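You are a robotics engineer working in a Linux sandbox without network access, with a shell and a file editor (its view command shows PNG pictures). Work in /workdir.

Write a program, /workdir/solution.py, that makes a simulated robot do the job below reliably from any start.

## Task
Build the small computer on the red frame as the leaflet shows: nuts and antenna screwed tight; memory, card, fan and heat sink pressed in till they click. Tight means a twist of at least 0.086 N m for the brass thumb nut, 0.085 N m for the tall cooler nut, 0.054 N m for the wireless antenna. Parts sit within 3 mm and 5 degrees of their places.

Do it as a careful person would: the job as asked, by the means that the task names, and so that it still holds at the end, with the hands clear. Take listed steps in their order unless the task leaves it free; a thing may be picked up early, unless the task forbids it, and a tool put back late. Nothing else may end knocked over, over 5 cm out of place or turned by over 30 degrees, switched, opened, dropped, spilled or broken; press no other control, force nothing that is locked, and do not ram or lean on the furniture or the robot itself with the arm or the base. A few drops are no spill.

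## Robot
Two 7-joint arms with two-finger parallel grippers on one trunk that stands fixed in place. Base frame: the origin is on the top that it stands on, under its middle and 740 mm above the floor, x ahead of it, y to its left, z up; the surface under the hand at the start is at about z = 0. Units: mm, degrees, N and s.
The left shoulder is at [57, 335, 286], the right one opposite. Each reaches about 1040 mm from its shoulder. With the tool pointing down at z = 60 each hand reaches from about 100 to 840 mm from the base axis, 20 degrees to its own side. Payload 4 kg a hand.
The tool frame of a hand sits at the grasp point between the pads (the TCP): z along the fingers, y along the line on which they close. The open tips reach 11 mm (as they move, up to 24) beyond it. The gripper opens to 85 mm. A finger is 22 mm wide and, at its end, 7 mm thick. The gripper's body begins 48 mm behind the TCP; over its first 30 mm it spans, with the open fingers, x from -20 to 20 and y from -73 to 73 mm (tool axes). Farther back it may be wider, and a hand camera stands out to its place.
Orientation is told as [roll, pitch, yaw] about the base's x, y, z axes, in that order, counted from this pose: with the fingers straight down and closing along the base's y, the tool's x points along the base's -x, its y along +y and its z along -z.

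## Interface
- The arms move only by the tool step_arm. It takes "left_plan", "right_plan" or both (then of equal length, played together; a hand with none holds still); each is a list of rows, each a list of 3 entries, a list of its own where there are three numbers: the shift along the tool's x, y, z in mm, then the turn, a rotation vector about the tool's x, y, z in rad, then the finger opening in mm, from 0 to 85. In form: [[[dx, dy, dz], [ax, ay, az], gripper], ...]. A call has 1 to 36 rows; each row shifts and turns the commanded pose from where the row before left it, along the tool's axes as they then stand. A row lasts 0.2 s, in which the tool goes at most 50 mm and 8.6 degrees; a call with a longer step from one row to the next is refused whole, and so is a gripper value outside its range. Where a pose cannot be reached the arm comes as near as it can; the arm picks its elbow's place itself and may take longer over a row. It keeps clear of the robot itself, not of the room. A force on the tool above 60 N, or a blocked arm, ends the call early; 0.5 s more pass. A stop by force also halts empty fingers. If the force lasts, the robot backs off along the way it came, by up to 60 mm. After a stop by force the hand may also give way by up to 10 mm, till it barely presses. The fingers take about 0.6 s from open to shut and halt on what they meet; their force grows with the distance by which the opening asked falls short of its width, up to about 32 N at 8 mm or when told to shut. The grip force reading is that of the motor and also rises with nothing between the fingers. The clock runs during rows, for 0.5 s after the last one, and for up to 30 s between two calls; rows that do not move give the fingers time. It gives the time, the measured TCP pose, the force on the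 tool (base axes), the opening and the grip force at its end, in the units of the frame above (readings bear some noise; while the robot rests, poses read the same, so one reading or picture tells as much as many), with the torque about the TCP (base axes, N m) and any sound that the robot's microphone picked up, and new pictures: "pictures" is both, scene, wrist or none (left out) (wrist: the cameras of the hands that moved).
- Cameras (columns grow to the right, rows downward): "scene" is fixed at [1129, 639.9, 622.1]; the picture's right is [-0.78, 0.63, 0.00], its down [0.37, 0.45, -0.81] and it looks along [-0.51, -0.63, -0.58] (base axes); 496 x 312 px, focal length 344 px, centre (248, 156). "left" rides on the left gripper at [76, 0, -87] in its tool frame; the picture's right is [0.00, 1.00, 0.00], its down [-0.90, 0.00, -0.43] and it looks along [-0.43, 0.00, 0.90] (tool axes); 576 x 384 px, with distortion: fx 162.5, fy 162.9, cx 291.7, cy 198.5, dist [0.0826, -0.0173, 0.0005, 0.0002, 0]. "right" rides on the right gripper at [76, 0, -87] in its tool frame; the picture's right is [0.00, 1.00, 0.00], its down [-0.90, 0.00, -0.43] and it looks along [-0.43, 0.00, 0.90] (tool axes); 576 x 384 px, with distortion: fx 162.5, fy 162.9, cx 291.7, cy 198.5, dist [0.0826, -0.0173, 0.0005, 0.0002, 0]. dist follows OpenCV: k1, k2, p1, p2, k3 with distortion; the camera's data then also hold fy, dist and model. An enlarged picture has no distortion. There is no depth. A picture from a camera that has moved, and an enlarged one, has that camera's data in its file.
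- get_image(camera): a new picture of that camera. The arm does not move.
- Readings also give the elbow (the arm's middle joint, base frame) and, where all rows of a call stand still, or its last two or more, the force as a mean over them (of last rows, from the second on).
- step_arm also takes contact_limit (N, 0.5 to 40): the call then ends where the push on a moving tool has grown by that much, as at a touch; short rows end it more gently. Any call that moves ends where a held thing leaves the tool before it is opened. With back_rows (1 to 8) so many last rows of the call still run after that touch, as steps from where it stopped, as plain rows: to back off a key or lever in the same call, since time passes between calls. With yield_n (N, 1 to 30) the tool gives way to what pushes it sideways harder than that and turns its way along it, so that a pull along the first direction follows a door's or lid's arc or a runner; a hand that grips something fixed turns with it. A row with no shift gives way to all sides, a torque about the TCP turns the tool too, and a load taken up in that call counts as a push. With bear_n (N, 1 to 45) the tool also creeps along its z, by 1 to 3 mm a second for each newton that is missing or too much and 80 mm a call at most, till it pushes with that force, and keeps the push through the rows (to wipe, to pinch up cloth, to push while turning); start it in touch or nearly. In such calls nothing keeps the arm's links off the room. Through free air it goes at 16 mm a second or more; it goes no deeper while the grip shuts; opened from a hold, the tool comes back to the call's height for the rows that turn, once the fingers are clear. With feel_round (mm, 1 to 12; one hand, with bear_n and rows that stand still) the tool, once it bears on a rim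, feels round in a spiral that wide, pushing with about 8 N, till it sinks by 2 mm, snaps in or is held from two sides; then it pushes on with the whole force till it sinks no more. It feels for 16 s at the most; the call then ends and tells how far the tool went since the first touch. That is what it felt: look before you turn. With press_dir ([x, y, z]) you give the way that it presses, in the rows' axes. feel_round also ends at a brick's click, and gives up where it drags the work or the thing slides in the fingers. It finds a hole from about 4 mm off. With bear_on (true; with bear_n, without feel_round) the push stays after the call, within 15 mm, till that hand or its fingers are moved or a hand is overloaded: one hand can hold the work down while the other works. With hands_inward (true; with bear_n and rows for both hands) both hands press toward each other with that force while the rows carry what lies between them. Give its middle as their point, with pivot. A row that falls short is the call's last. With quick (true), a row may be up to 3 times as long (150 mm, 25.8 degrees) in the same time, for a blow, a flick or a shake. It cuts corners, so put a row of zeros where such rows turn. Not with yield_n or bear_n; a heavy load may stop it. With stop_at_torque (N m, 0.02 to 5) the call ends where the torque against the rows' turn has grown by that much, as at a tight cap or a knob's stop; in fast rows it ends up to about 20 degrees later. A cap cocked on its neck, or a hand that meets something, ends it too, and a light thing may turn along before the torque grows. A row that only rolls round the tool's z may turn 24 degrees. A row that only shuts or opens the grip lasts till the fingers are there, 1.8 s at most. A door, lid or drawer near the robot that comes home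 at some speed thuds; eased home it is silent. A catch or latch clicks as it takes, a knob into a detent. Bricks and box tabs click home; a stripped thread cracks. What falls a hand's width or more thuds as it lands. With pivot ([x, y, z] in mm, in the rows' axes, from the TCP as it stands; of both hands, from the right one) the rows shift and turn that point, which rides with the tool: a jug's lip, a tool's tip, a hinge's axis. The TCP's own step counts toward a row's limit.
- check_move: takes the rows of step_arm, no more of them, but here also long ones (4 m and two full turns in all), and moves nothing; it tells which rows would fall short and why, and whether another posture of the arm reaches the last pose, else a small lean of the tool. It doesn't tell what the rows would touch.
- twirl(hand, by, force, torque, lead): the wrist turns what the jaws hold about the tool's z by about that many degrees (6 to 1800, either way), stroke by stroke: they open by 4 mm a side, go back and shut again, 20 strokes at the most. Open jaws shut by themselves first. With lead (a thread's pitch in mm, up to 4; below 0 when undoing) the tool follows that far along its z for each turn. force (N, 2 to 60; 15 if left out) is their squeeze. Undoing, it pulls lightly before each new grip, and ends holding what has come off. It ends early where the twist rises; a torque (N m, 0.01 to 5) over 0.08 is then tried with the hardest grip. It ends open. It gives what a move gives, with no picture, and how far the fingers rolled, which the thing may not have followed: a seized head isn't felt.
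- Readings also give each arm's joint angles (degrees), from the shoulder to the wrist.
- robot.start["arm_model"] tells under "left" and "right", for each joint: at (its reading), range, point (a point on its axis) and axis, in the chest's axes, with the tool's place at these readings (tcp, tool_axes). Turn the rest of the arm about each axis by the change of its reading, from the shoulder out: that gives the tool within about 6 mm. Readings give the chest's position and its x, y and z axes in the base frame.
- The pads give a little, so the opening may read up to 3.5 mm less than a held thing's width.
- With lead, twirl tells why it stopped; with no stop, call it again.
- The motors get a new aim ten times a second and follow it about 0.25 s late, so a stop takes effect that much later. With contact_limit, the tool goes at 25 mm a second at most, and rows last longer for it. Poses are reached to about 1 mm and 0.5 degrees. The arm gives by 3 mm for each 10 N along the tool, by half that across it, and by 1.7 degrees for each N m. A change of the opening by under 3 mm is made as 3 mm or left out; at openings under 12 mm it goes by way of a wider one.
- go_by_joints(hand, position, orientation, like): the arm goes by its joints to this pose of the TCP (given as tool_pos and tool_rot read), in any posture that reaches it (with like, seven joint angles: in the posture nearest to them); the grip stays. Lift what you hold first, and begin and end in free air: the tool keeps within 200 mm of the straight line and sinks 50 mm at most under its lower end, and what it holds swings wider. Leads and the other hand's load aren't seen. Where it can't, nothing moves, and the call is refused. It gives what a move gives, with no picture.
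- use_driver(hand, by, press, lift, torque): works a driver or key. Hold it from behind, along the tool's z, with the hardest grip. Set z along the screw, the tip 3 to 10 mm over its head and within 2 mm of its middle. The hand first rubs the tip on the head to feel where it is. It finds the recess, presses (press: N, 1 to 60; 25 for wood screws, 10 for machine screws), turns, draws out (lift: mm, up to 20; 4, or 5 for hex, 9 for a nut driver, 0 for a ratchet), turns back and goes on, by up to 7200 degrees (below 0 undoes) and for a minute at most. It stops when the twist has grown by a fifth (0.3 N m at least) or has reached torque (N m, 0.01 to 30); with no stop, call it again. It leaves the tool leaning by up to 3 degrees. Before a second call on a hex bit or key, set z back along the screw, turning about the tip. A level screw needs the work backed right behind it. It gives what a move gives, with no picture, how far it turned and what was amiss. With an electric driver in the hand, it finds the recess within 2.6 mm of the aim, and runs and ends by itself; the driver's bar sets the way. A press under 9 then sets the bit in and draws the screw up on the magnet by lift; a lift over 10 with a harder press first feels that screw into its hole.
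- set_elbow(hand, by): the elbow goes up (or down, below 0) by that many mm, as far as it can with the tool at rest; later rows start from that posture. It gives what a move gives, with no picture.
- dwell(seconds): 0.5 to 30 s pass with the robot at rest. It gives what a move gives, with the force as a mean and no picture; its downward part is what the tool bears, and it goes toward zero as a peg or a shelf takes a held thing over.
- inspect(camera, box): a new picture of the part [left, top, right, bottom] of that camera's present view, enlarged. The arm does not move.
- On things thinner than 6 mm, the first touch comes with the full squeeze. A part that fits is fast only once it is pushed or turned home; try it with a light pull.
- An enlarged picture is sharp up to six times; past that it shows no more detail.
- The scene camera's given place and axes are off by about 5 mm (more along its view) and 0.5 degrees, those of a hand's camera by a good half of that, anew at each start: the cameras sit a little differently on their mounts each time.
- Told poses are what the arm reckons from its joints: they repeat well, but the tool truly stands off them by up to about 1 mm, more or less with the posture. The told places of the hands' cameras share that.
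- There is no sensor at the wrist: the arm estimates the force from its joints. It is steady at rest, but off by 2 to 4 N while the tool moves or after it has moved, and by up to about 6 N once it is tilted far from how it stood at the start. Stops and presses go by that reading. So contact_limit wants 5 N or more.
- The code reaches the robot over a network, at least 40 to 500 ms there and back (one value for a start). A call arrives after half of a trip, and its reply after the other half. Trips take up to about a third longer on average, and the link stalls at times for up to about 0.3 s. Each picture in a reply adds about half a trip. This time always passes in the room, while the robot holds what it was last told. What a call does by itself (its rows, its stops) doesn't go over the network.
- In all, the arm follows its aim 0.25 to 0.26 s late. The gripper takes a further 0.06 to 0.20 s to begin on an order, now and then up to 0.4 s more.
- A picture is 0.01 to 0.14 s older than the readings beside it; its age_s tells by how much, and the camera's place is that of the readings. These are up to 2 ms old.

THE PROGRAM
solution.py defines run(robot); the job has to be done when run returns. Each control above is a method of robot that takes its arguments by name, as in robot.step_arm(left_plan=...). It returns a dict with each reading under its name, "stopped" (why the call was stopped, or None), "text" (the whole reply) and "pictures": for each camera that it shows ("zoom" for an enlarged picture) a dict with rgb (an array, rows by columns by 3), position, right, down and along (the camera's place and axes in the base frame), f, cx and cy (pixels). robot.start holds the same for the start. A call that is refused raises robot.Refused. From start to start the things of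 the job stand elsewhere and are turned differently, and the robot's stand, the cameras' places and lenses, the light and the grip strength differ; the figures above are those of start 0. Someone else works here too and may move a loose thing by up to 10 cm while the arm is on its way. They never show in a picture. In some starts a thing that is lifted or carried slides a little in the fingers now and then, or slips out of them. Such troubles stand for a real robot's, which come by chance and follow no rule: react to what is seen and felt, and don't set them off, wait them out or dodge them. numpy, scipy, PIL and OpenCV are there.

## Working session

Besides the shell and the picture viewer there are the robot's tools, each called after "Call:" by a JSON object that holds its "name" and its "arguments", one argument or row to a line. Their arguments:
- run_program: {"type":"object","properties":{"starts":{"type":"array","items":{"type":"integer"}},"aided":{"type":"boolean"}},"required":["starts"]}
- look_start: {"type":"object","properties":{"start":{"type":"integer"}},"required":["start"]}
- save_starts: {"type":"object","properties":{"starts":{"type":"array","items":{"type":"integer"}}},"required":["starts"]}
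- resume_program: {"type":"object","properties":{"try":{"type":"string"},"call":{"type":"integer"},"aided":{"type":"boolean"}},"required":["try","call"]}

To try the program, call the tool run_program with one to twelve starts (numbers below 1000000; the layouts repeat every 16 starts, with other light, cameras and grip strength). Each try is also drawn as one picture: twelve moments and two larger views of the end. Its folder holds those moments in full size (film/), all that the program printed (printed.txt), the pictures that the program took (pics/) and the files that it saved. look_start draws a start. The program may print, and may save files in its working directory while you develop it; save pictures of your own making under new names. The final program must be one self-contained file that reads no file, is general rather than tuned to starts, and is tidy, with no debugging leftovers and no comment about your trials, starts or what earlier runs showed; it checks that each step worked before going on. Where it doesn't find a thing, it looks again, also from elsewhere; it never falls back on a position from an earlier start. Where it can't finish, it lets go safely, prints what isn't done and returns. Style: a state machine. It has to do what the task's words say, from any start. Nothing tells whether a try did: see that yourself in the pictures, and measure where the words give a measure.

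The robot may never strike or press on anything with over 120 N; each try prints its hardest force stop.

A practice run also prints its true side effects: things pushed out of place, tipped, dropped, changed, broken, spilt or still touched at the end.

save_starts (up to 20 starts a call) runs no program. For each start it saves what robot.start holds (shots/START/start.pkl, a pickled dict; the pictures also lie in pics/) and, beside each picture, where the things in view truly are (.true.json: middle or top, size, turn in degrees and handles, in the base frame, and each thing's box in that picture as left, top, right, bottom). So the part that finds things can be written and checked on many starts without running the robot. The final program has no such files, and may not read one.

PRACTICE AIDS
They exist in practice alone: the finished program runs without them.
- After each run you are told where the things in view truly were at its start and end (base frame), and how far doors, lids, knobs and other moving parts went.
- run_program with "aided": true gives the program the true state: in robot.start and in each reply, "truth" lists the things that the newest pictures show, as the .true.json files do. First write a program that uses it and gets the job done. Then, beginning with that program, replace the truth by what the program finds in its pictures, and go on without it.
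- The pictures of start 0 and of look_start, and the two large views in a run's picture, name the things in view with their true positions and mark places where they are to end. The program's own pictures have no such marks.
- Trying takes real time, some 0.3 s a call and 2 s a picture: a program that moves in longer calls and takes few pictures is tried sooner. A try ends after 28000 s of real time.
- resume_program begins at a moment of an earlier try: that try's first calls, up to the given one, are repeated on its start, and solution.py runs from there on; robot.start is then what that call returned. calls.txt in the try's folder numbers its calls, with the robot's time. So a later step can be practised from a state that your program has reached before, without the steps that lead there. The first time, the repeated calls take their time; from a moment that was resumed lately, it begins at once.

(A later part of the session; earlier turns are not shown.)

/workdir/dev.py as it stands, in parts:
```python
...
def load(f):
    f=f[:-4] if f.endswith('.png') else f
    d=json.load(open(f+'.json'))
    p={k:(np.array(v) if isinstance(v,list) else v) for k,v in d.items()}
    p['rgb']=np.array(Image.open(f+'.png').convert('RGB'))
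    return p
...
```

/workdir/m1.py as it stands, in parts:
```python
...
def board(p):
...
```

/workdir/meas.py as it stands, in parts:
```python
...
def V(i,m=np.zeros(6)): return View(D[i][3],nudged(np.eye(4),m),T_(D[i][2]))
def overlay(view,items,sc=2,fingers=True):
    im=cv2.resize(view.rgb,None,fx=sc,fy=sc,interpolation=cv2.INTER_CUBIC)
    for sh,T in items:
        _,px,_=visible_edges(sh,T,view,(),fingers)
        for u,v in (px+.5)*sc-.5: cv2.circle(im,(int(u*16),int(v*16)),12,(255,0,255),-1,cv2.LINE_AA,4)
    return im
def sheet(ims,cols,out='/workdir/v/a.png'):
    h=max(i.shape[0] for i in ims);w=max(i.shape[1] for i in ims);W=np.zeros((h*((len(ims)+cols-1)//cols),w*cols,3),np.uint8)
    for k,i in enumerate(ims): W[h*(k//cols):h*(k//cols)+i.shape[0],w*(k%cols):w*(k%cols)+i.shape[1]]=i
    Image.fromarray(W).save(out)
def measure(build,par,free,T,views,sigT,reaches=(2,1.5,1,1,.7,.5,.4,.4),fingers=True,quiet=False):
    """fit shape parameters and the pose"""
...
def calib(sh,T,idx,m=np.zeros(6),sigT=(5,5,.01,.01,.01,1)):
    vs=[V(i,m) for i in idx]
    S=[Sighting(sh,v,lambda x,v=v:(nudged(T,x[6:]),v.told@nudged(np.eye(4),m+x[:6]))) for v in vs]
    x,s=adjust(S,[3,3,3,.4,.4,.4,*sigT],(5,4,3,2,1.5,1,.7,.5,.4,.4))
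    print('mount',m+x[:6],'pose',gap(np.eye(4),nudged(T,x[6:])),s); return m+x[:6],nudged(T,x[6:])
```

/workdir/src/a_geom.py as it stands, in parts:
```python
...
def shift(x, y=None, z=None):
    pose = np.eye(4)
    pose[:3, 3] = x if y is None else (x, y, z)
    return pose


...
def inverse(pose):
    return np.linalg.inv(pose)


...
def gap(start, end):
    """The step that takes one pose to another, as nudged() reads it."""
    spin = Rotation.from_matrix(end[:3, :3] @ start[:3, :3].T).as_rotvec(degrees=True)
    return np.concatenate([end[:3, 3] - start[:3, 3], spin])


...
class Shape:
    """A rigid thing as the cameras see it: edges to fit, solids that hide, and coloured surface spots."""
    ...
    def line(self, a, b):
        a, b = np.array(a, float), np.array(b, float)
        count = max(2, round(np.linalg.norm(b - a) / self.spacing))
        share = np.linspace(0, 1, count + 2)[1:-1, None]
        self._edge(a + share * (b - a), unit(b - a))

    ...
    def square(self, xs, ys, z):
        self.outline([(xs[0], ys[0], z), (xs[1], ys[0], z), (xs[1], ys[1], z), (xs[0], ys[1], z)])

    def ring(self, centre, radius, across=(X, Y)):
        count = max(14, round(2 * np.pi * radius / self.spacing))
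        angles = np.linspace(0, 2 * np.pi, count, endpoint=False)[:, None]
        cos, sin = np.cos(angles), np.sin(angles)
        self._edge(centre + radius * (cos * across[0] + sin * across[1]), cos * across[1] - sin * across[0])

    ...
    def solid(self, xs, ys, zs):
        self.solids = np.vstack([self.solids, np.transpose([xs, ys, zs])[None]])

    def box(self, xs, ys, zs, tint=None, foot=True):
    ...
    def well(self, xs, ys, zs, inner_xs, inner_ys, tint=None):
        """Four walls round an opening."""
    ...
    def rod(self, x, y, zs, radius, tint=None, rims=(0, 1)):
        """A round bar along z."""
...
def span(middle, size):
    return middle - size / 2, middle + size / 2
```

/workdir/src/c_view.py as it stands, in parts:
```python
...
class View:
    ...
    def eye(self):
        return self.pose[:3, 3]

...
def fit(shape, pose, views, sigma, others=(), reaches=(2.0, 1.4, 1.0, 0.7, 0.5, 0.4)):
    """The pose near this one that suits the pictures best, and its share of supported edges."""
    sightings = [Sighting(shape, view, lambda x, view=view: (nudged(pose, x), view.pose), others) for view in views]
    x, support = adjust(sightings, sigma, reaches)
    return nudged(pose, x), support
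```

View /workdir/v/a.png

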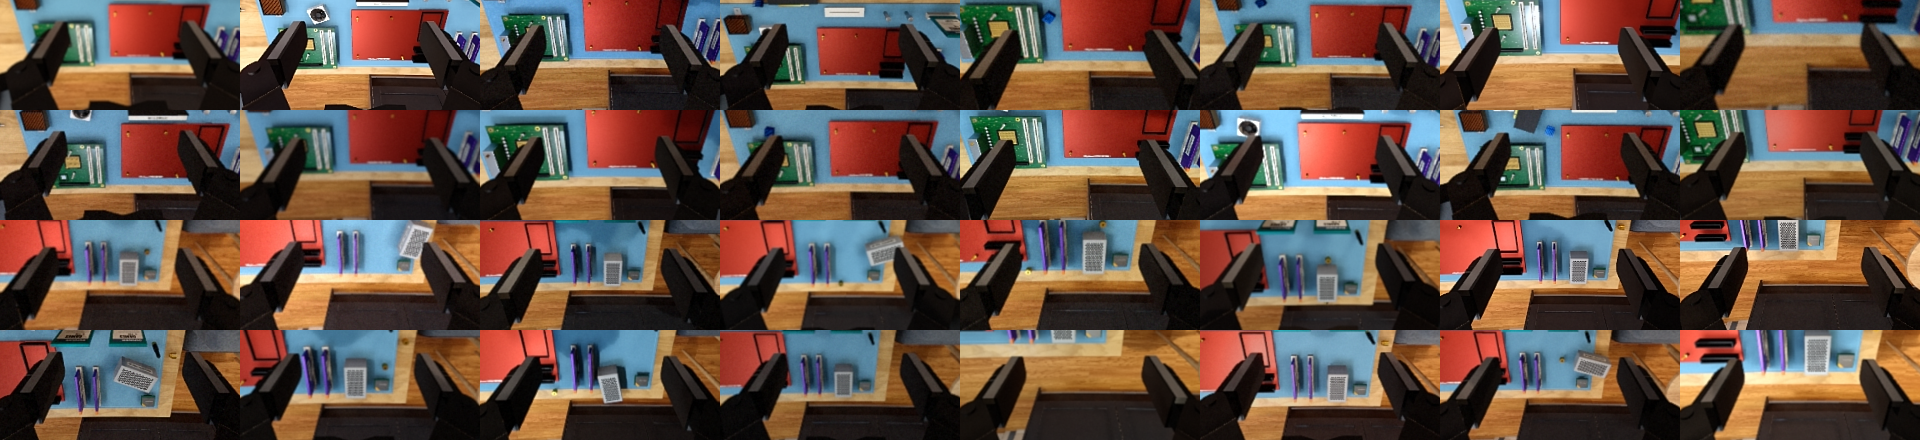

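View /workdir/v/b.png

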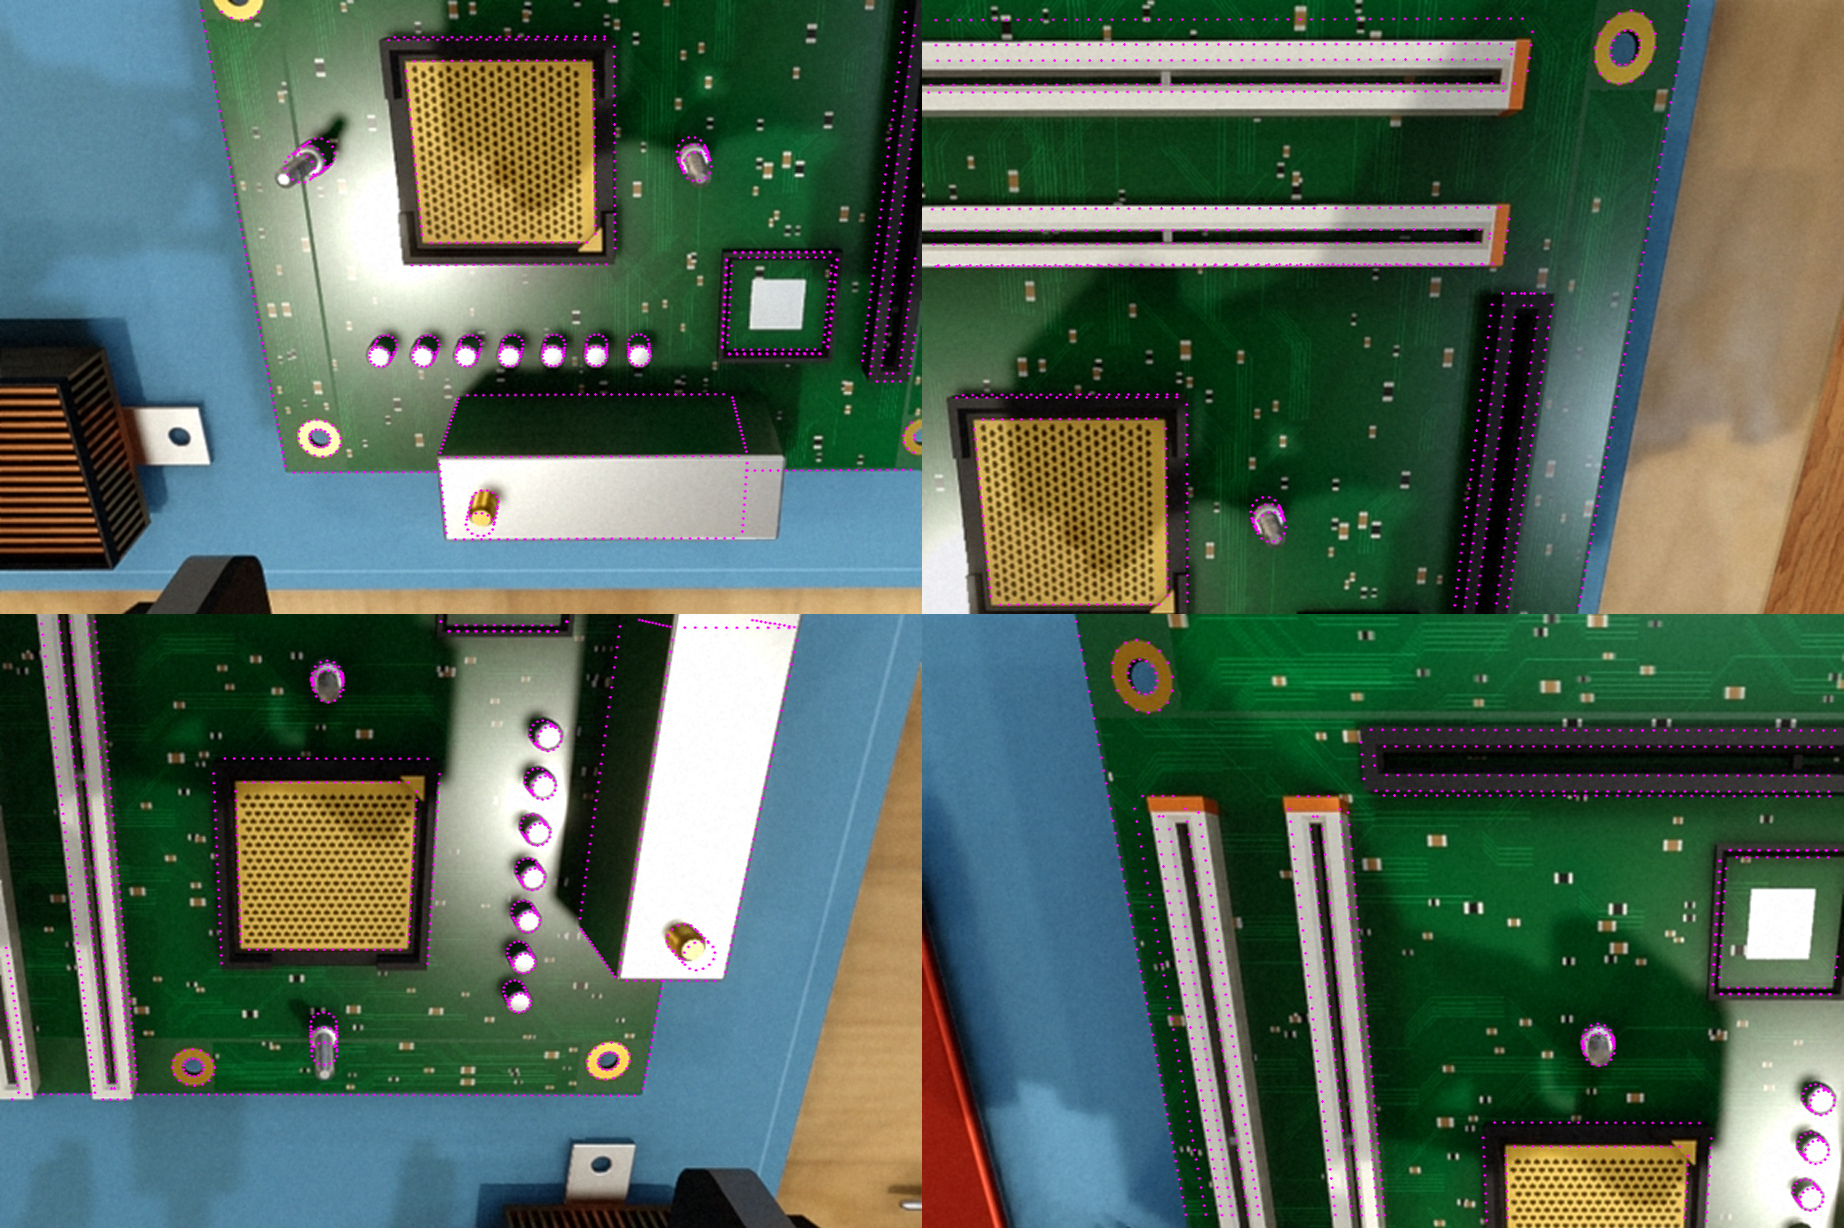

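```bash
cd /workdir; cat > m2.py <<'EOF'
from m1 import *
m,P,T=pickle.load(open('m1.pkl','rb'))
P.update(d0=46,d1=70,dx=-13,dl=139,dw=9,dh=9,dil=131,diw=3.8,ix=-2.5,il=74,ah=38,ar=2.9,sth=26,str=2,sc=11,ch=4.6,cw=26,ciw=23,dieh=2,ph=11,px=62,piw=3.6,pl=93,pil=87)
idx=[i for i,d in enumerate(D) if d[0] in('board','boardz')]
vs=[V(i,m) for i in idx]
fr=[k for k in P if k[0] not in 'thr']
import meas
_Shape=Shape
P,T=measure(board,P,fr,T,vs,[1e-3]*6,(1.5,1.5,1,1,.7,.7,.5,.5,.4,.4))
ims=[overlay(vs[k],[(board(P),T)],1.6) for k in (2,10)]
def frame(p):
    s=Shape(2.5); z=p['z']
    s.box((p['x0'],p['x1']),(p['y0'],p['y1']),(6,z),foot=False)
    for k,(x,y) in enumerate(((-75,-75),(75,-75),(75,75),(-77,27))):
        s.rod(x,y,(z,p['hz']),p['hr'],rims=(1,)); s.rod(x,y,(p['hz'],p['sz'] if k%2==0 else p['pz']),p['sr'] if k%2==0 else p['pr'],rims=(1,))
    s.well(span(p['ux'],p['ul']),span(p['uy'],p['uw']),(z,p['uh']),span(p['ux'],p['uil']),span(p['uy'],p['uiw']))
    for x in (p['b0'],p['b1']): s.well(span(x,p['bw']),span(p['by'],p['bl']),(z,p['bh']),span(x,p['biw']),span(p['by'],p['bil']))
    return s
F=dict(z=10,x0=-99,x1=99,y0=-94,y1=186,hz=20,hr=3.6,sz=32,pz=25,sr=2,pr=2,ux=-43,ul=105,uy=146,uw=59,uh=16,uil=101,uiw=55,b0=40,b1=80,by=146,bw=13,bl=76,bh=26,biw=8,bil=71)
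fi=[i for i,d in enumerate(D) if d[0] in('frame','post') and d[1]=='right']
fv=[V(i,m) for i in fi]
TF=shift(585,-64,0)
F,TF=measure(frame,F,['x0','x1','y0','y1','z','hz','sz','pz','ux','uy','b0','b1','by'],TF,fv,[2,2,1e-3,1e-3,1e-3,.3],(5,4,4,3,3,2,2,1.5,1.5,1,1))
F,TF=measure(frame,F,list(F),TF,fv,[2,2,1e-3,1e-3,1e-3,.3],(1.5,1,1,.7,.7,.5,.5))
ims+=[overlay(fv[k],[(frame(F),TF)],1.6) for k in (0,4,11,12)]
pickle.dump((m,P,T,F,TF),open('m2.pkl','wb'))
sheet(ims,2)
EOF
python3 m2.py
```

```text
pose [ 624.37 -293.83   26.      0.01    0.     -0.02] support 0.87 {'d0': 45.91, 'd1': 69.92, 'dx': -12.86, 'dl': 139.09, 'dw': 9.0, 'dh': 8.3, 'dil': 130.49, 'diw': 2.17, 'px': 62.0, 'pw': 9.0, 'py': -9.99, 'pl': 93.0, 'ph': 8.96, 'piw': 4.24, 'pil': 87.82, 'cx': 36.26, 'cy': -40.02, 'cw': 25.07, 'ciw': 22.73, 'ch': 2.12, 'die': 12.34, 'dieh': 1.2, 'ix': -2.5, 'il': 74.05, 'iy': -73.96, 'iw': 21.25, 'ih': 31.4, 'ax': -30.31, 'ay': -74.63, 'ah': 36.29, 'ar': 2.96, 'sx': -25.03, 'sy': -4.94, 'sg': 38.29, 'sgh': 4.78, 'so': 46.84, 'sh': 7.27, 'ss': 40.01, 'sc': 9.23, 'sth': 23.36, 'str': 1.98, 'scr': 3.1, 'kx': -55.71, 'kd': 9.93, 'ky': -49.96, 'kh': 8.71, 'kr': 2.43}
pose [583.56 -64.02  -0.    -0.     0.    -0.03] support 0.80 {'x0': -99.06, 'x1': 99.29, 'y0': -94.02, 'y1': 181.14, 'z': 13.93, 'hz': 24.13, 'sz': 34.02, 'pz': 24.62, 'ux': -40.89, 'uy': 147.04, 'b0': 42.65, 'b1': 81.54, 'by': 147.4}
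pose [583.58 -64.04  -0.    -0.     0.    -0.05] support 0.81 {'z': 14.03, 'x0': -99.01, 'x1': 99.26, 'y0': -93.92, 'y1': 181.12, 'hz': 23.73, 'hr': 3.25, 'sz': 34.0, 'pz': 24.27, 'sr': 2.01, 'pr': 1.76, 'ux': -41.59, 'ul': 106.5, 'uy': 147.04, 'uw': 59.99, 'uh': 15.66, 'uil': 100.43, 'uiw': 55.47, 'b0': 41.99, 'b1': 82.01, 'by': 147.35, 'bw': 14.16, 'bl': 75.82, 'bh': 28.03, 'biw': 9.4, 'bil': 72.36}
```

View /workdir/v/a.png

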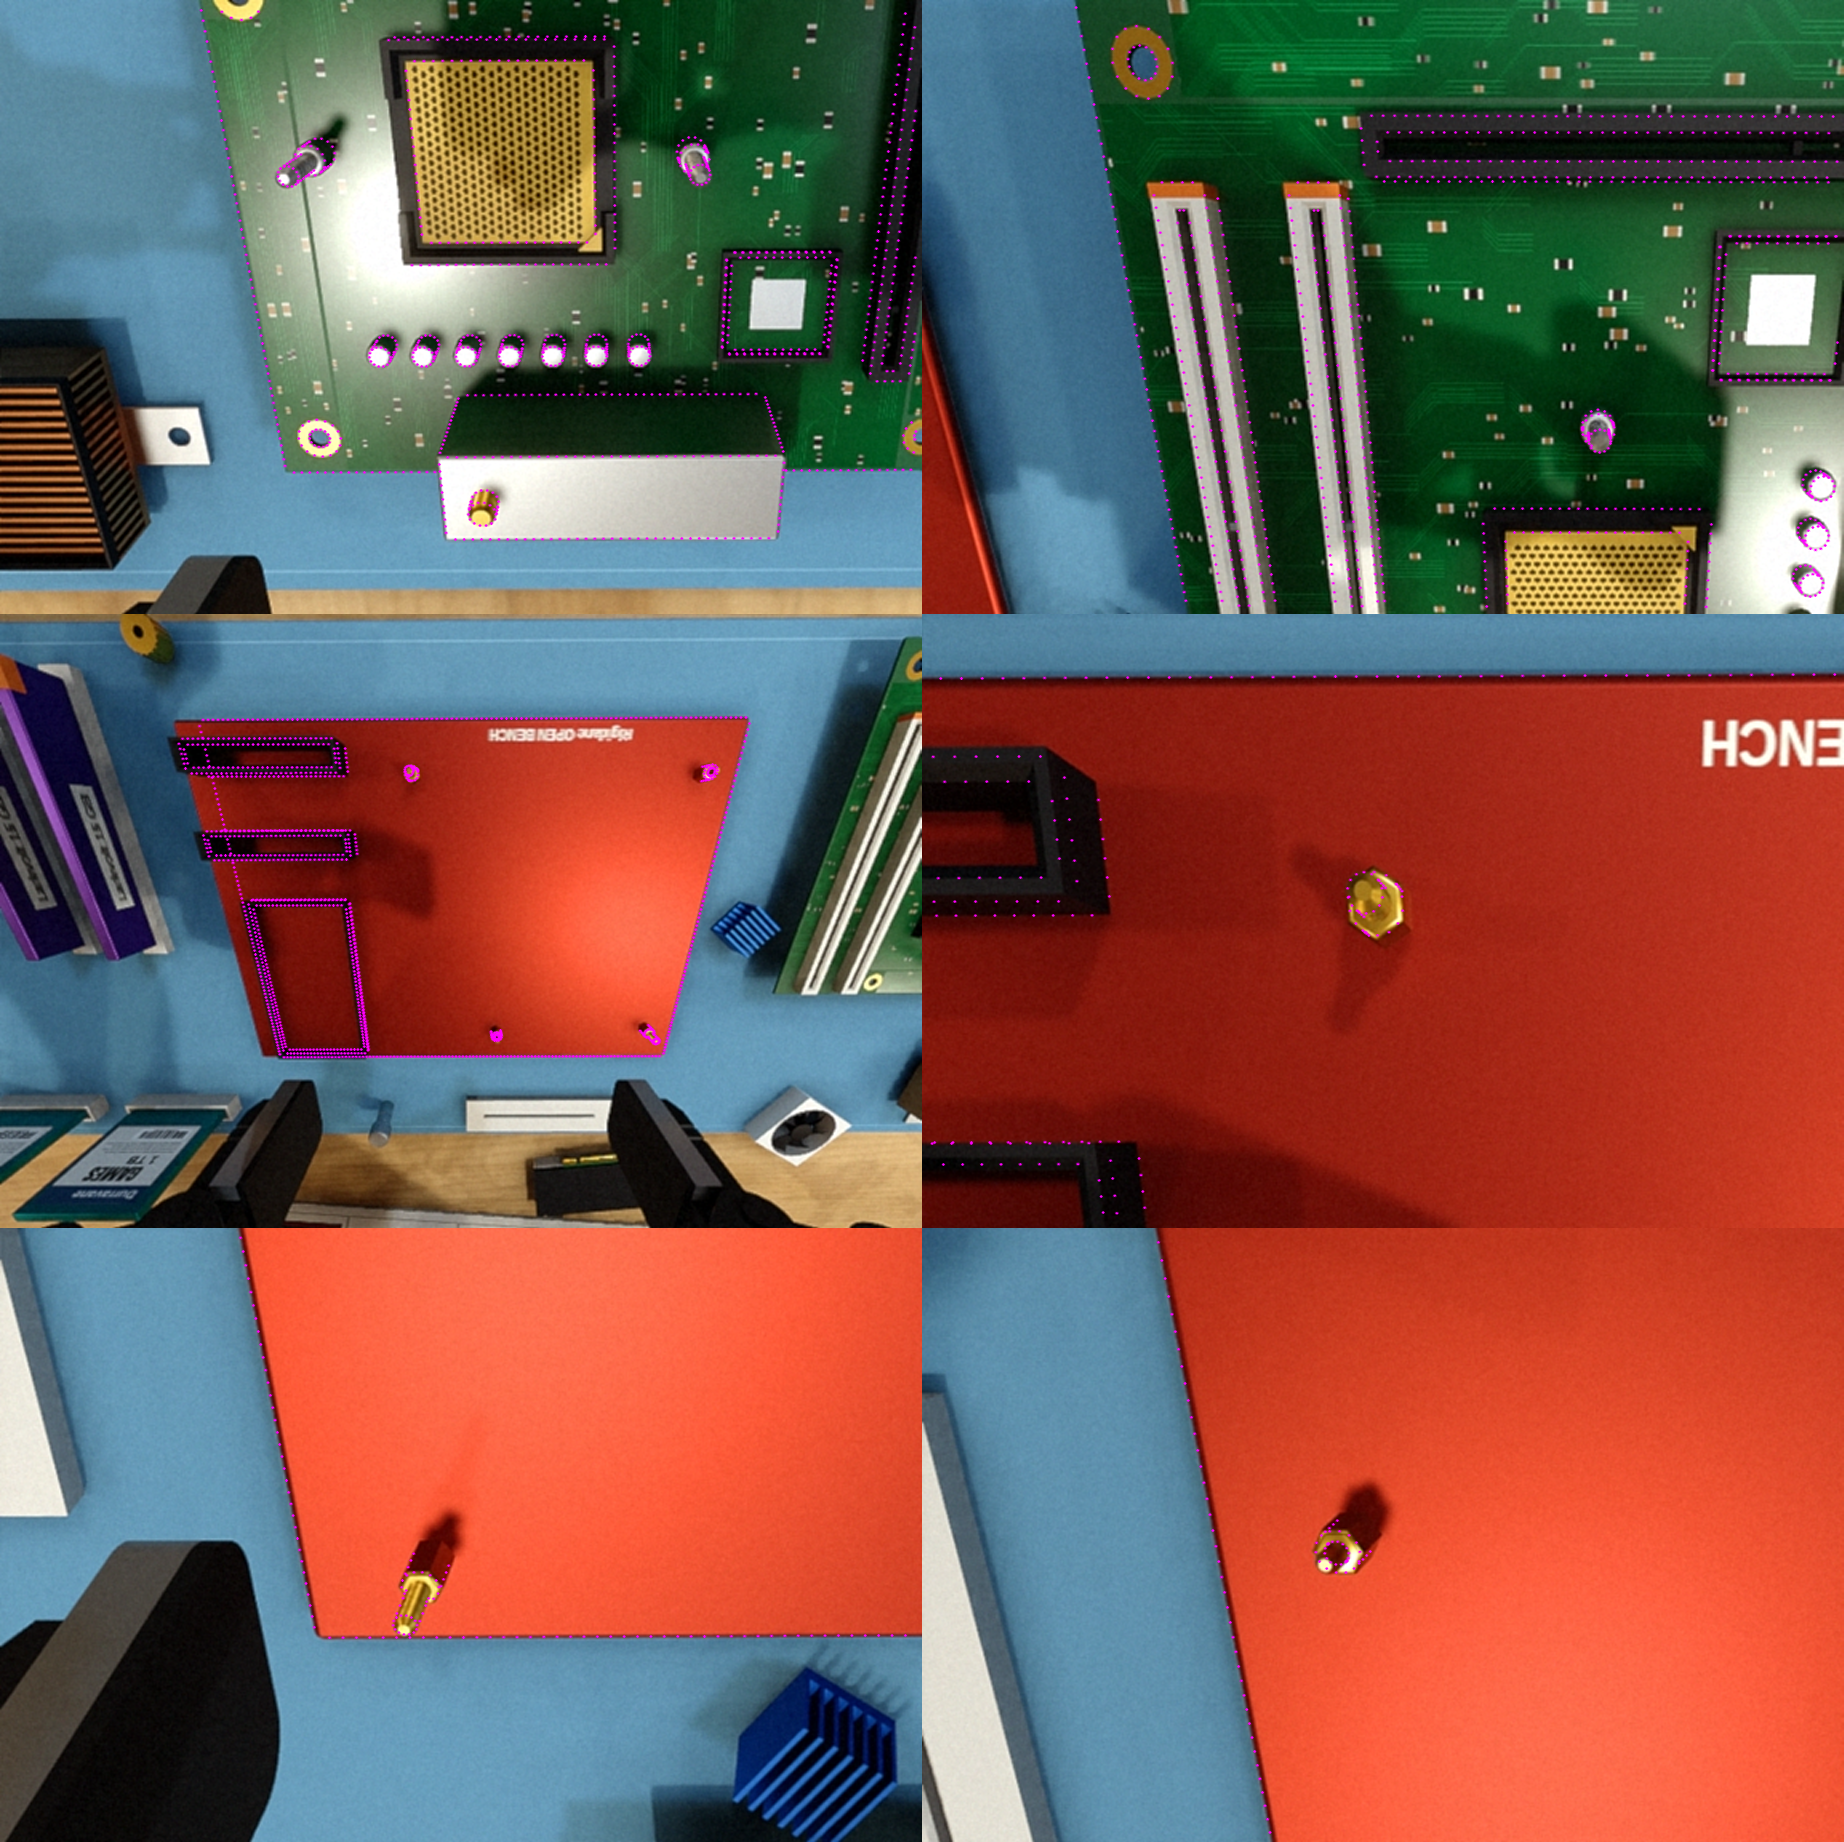

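```bash
cd /workdir; cat > m3.py <<'EOF'
from meas import *
src=open('m2.py').read(); exec(src[src.index('def frame'):src.index('F=dict')])
m,P,T,F,TF=pickle.load(open('m2.pkl','rb'))
F.update(y1=194,bh=32,bl=78,bil=72,by=148,uy=148,uh=19,sz=35,pz=29,bw=14.5,biw=8.6,hz=24)
def plate(p):
    s=Shape(2.5); s.square((-99.1,99.1),(-94,194),14); return s
li=[i for i,d in enumerate(D) if d[0] in('frame','bay','psurim') and d[1]=='left']
best=None
for z in (-8,-4,0,4,8):
    vs=[V(i,np.array([0,0,z,0,0,0])) for i in li]
    sc=fit(plate(F),TF,vs,[3,3,.01,.01,.01,.3],reaches=(4,3,2,1))[1]
    if best is None or sc>best[0]: best=(sc,z)
ml,TL=calib(plate(F),TF,li,np.array([0,0,best[1],0,0,0.]))
lv=[V(i,ml) for i in li]
fr=[k for k in F if k[0] in 'ub']
F,TL=measure(frame,F,fr+['y1'],TL,lv,[1,1,1e-3,1e-3,1e-3,.3],(2,2,1.5,1,1,.7,.7,.5,.5))
fv=[V(i,m) for i,d in enumerate(D) if d[0] in('frame','post') and d[1]=='right']
F,TF=measure(frame,F,['hz','sz','pz','pr','sr','y1','by','uy','ux','b0','b1'],TF,fv,[1,1,1e-3,1e-3,1e-3,.3],(1,1,.7,.7,.5,.5))
ims=[overlay(V(i,ml),[(frame(F),TL)],1.1) for i in (43,46)]
def cooler(p):
    s=Shape(1.5)
    s.well(span(0,p['w']),span(0,p['w']),(p['rz'],p['h']),span(0,p['iw']),span(0,p['iw'])); s.solid(span(0,50),span(0,50),(3,p['h']-4))
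    s.square(span(0,p['tl']),span(0,p['tw']),p['tz'])
    for sg in(-1,1): s.ring(np.array([sg*40,0,p['tz']]),p['hr'])
    return s
C=dict(w=54,iw=51,rz=22,h=26,tl=94,tw=16,tz=3,hr=2.5)
cv=[V(i,m) for i,d in enumerate(D) if d[0]=='cooler']
C,TC=measure(cooler,C,list(C),shift(464.4,-379,6),cv,[2,2,1e-3,1e-3,1e-3,1])
ims+=[overlay(v,[(cooler(C),TC)],1.1) for v in cv[:2]]
def mem(p):
    s=Shape(2); s.box(span(0,p['l']),span(0,p['w']),(8,p['h']),foot=False); s.line((p['o'],-3.5,p['h']),(p['o'],3.5,p['h']))
    s.box(span(0,p['hl']),span(0,p['hw']),(0,p['hh'])); return s
M=dict(l=133,w=7,h=38,o=53,hl=136,hw=8,hh=6)
mv=[V(i,ml) for i,d in enumerate(D) if d[0]=='mem']
M,TM=measure(mem,M,list(M),shift(635,180,6),mv,[2,2,1e-3,1e-3,1e-3,1])
ims+=[overlay(v,[(mem(M),TM)],1.1) for v in mv[1:3]]
def tall(p):
    s=Shape(1); s.rod(0,0,(p['z2'],p['h']),p['r']); s.rod(0,0,(0,p['z1']),p['r1']); s.rod(0,0,(p['z1'],p['z2']),p['r2'],rims=()); return s
N=dict(z1=15,z2=24,h=37,r=6.7,r1=5.5,r2=4.5)
nv=[V(i,ml) for i,d in enumerate(D) if d[0]=='tall']
N,TN=measure(tall,N,list(N),shift(435,45,6),nv,[2,2,1e-3,1e-3,1e-3,1e-3])
ims+=[overlay(nv[1],[(tall(N),TN)],3)[400:822,1000:1633]]
def ant(p):
    s=Shape(1); s.rod(0,0,(p['z2'],p['h']),p['r']); s.rod(0,0,(0,p['z1']),p['r1']); s.rod(0,0,(p['z1'],p['z2']),p['r2'],rims=(1,)); return s
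A=dict(z1=8,z2=32,h=56,r=4.5,r1=6,r2=5.7)
av=[V(i,ml) for i,d in enumerate(D) if d[0]=='ant']
A,TA=measure(ant,A,list(A),shift(495,375,6),av,[2,2,1e-3,1e-3,1e-3,1e-3])
ims+=[overlay(av[1],[(ant(A),TA)],2)[200:622,250:883]]
ims+=[overlay(V(22,m),[],1.1)]
pickle.dump((m,ml),open('m3.pkl','wb'))
sheet(ims,3)
EOF
python3 m3.py
```

```text
mount [ 0.38  1.47  3.14 -0.08  0.19  0.42] pose [583.58 -64.81  -0.    -0.     0.    -0.45] 0.9116865869853917
pose [583.42 -64.84   0.     0.     0.    -0.46] support 0.84 {'ux': -40.21, 'ul': 103.35, 'uy': 147.83, 'uw': 61.22, 'uh': 21.71, 'uil': 97.9, 'uiw': 54.28, 'b0': 41.94, 'b1': 81.7, 'by': 147.59, 'bw': 13.84, 'bl': 76.5, 'bh': 35.04, 'biw': 8.03, 'bil': 69.92, 'y1': 194.02}
pose [583.58 -64.05  -0.    -0.     0.    -0.04] support 0.88 {'hz': 23.64, 'sz': 33.99, 'pz': 27.44, 'pr': 1.77, 'sr': 2.01, 'y1': 193.61, 'by': 147.63, 'uy': 147.64, 'ux': -40.15, 'b0': 41.86, 'b1': 81.75}
pose [ 464.68 -379.03    6.     -0.     -0.     -0.03] support 0.73 {'w': 53.25, 'iw': 53.25, 'rz': 20.04, 'h': 26.33, 'tl': 93.72, 'tw': 17.72, 'tz': 2.53, 'hr': 2.77}
pose [634.91 179.43   6.     0.    -0.    -0.45] support 0.74 {'l': 133.0, 'w': 6.24, 'h': 37.15, 'o': 53.82, 'hl': 130.55, 'hw': 7.71, 'hh': 9.9}
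pose [434.92  45.18   6.     0.    -0.     0.  ] support 0.65 {'z1': 15.43, 'z2': 19.22, 'h': 35.44, 'r': 6.57, 'r1': 5.78, 'r2': 5.0}
pose [495.8  375.09   6.    -0.     0.     0.  ] support 0.73 {'z1': 10.8, 'z2': 31.94, 'h': 55.07, 'r': 4.69, 'r1': 5.81, 'r2': 6.09}
```

View /workdir/v/a.png

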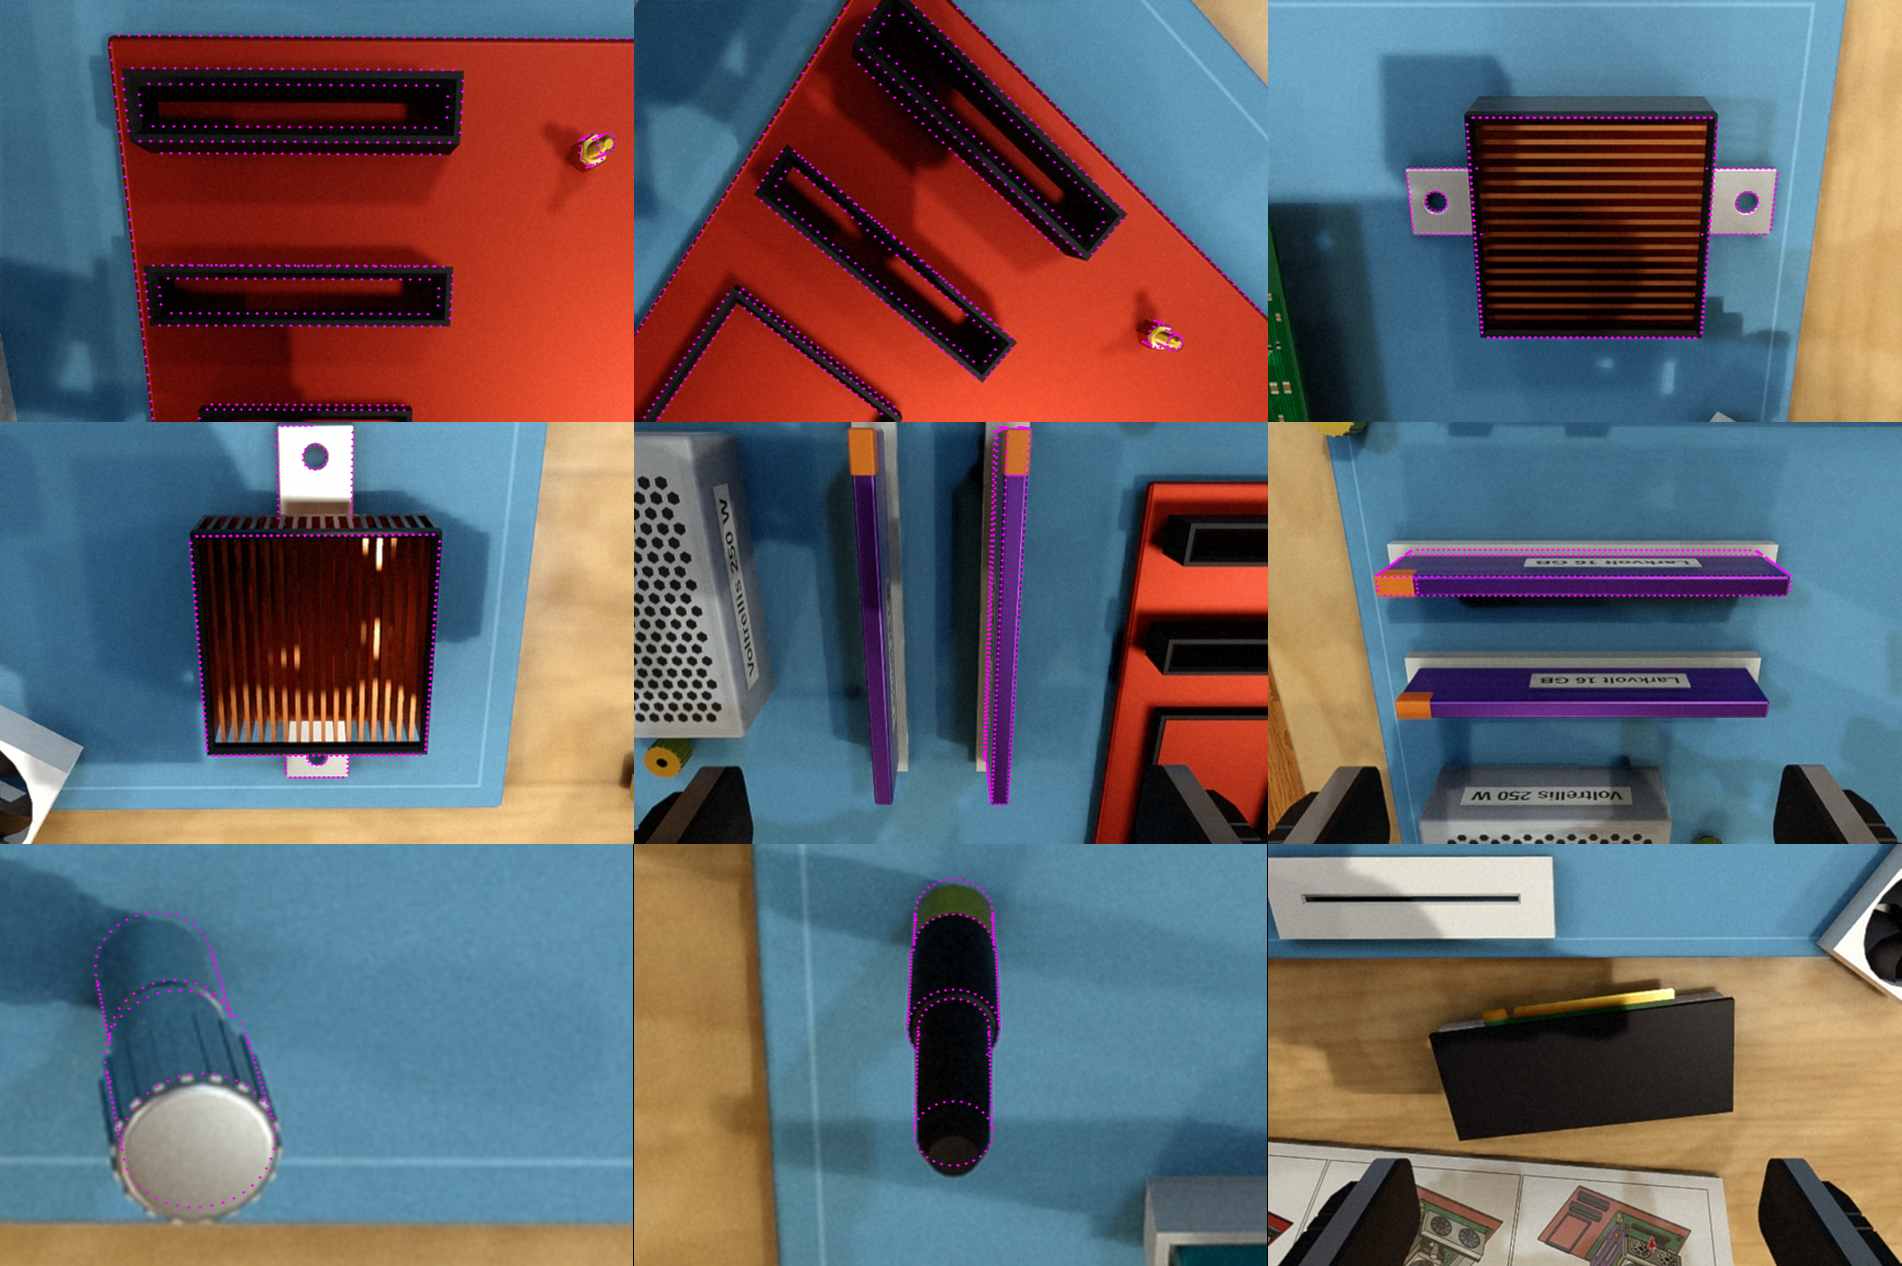

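```bash
cd /workdir; cat > m4.py <<'EOF'
from meas import *
m,ml=pickle.load(open('m3.pkl','rb'))
def pads(p):
    s=Shape(1.5); w=p['w']/2; t=p['tip']; o=w+p['th']; x=p['x']; r=p['r']
    for g in(-1,1):
        s.line((x,g*w,t-p['l']),(x,g*w,t-r)); s.line((x,g*o,t-p['l']),(x,g*o,t-r))
        s.line((x-p['c'],g*(w+1),t-p['c']),(x-p['c'],g*(o-1),t-p['c']))
        s.line((x-r,g*w,t),(r-x,g*w,t)); s.line((-p['x2'],g*w,t-r),(-p['x2'],g*w,t-25))
        s.line((x,g*w,t-p['l']),(x,g*o,t-p['l']))
    return s
P=dict(w=85.3,tip=11,th=6.5,x=11,x2=11,r=5,c=1.3,l=32)
ims=[]
for mm,idx in((m,(65,24,29,34,35,37,22)),(ml,(39,42,45,54,56,62))):
    vs=[]
    for i in idx:
        v=V(i,mm); v.pose=inverse(v.tool)@v.pose; v.tool=None; vs.append(v); 
    print(np.mean([gap(np.eye(4),inverse(V(i,mm).tool)@V(i,mm).told) for i in idx],0),np.std([gap(np.eye(4),inverse(V(i,mm).tool)@V(i,mm).told) for i in idx],0))
    Q,T=measure(pads,P,['tip','th','x','x2','c','l','w'],np.eye(4),vs,[1e-3,.5,1e-3,1e-3,1e-3,.3],(3,2,2,1.5,1,1,.7,.5,.4))
    for k in ((0,4,5) if mm is m else (3,4,5)): ims.append(overlay(vs[k],[(pads(Q),T)],1.1))
for i in ims: i[:]=(255*(i/255.)**.6).astype(np.uint8)
sheet(ims,3)
EOF
python3 m4.py
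```

```text
[ 75.97  -0.07 -86.23 -19.94 -19.98  88.43] [0.35 0.42 0.17 0.12 0.06 0.09]
pose [-0.   -0.62  0.   -0.   -0.    0.43] support 0.61 {'tip': 24.08, 'th': 5.62, 'x': 3.5, 'x2': 24.55, 'c': 2.39, 'l': 37.43, 'w': 98.94}
[ 76.4   -0.02 -87.33 -19.95 -20.01  88.38] [0.16 0.27 0.25 0.08 0.07 0.07]
pose [-0.   -0.71  0.    0.   -0.    0.15] support 0.93 {'tip': 17.52, 'th': 5.25, 'x': 9.13, 'x2': 16.51, 'c': 2.94, 'l': 38.22, 'w': 91.22}
```

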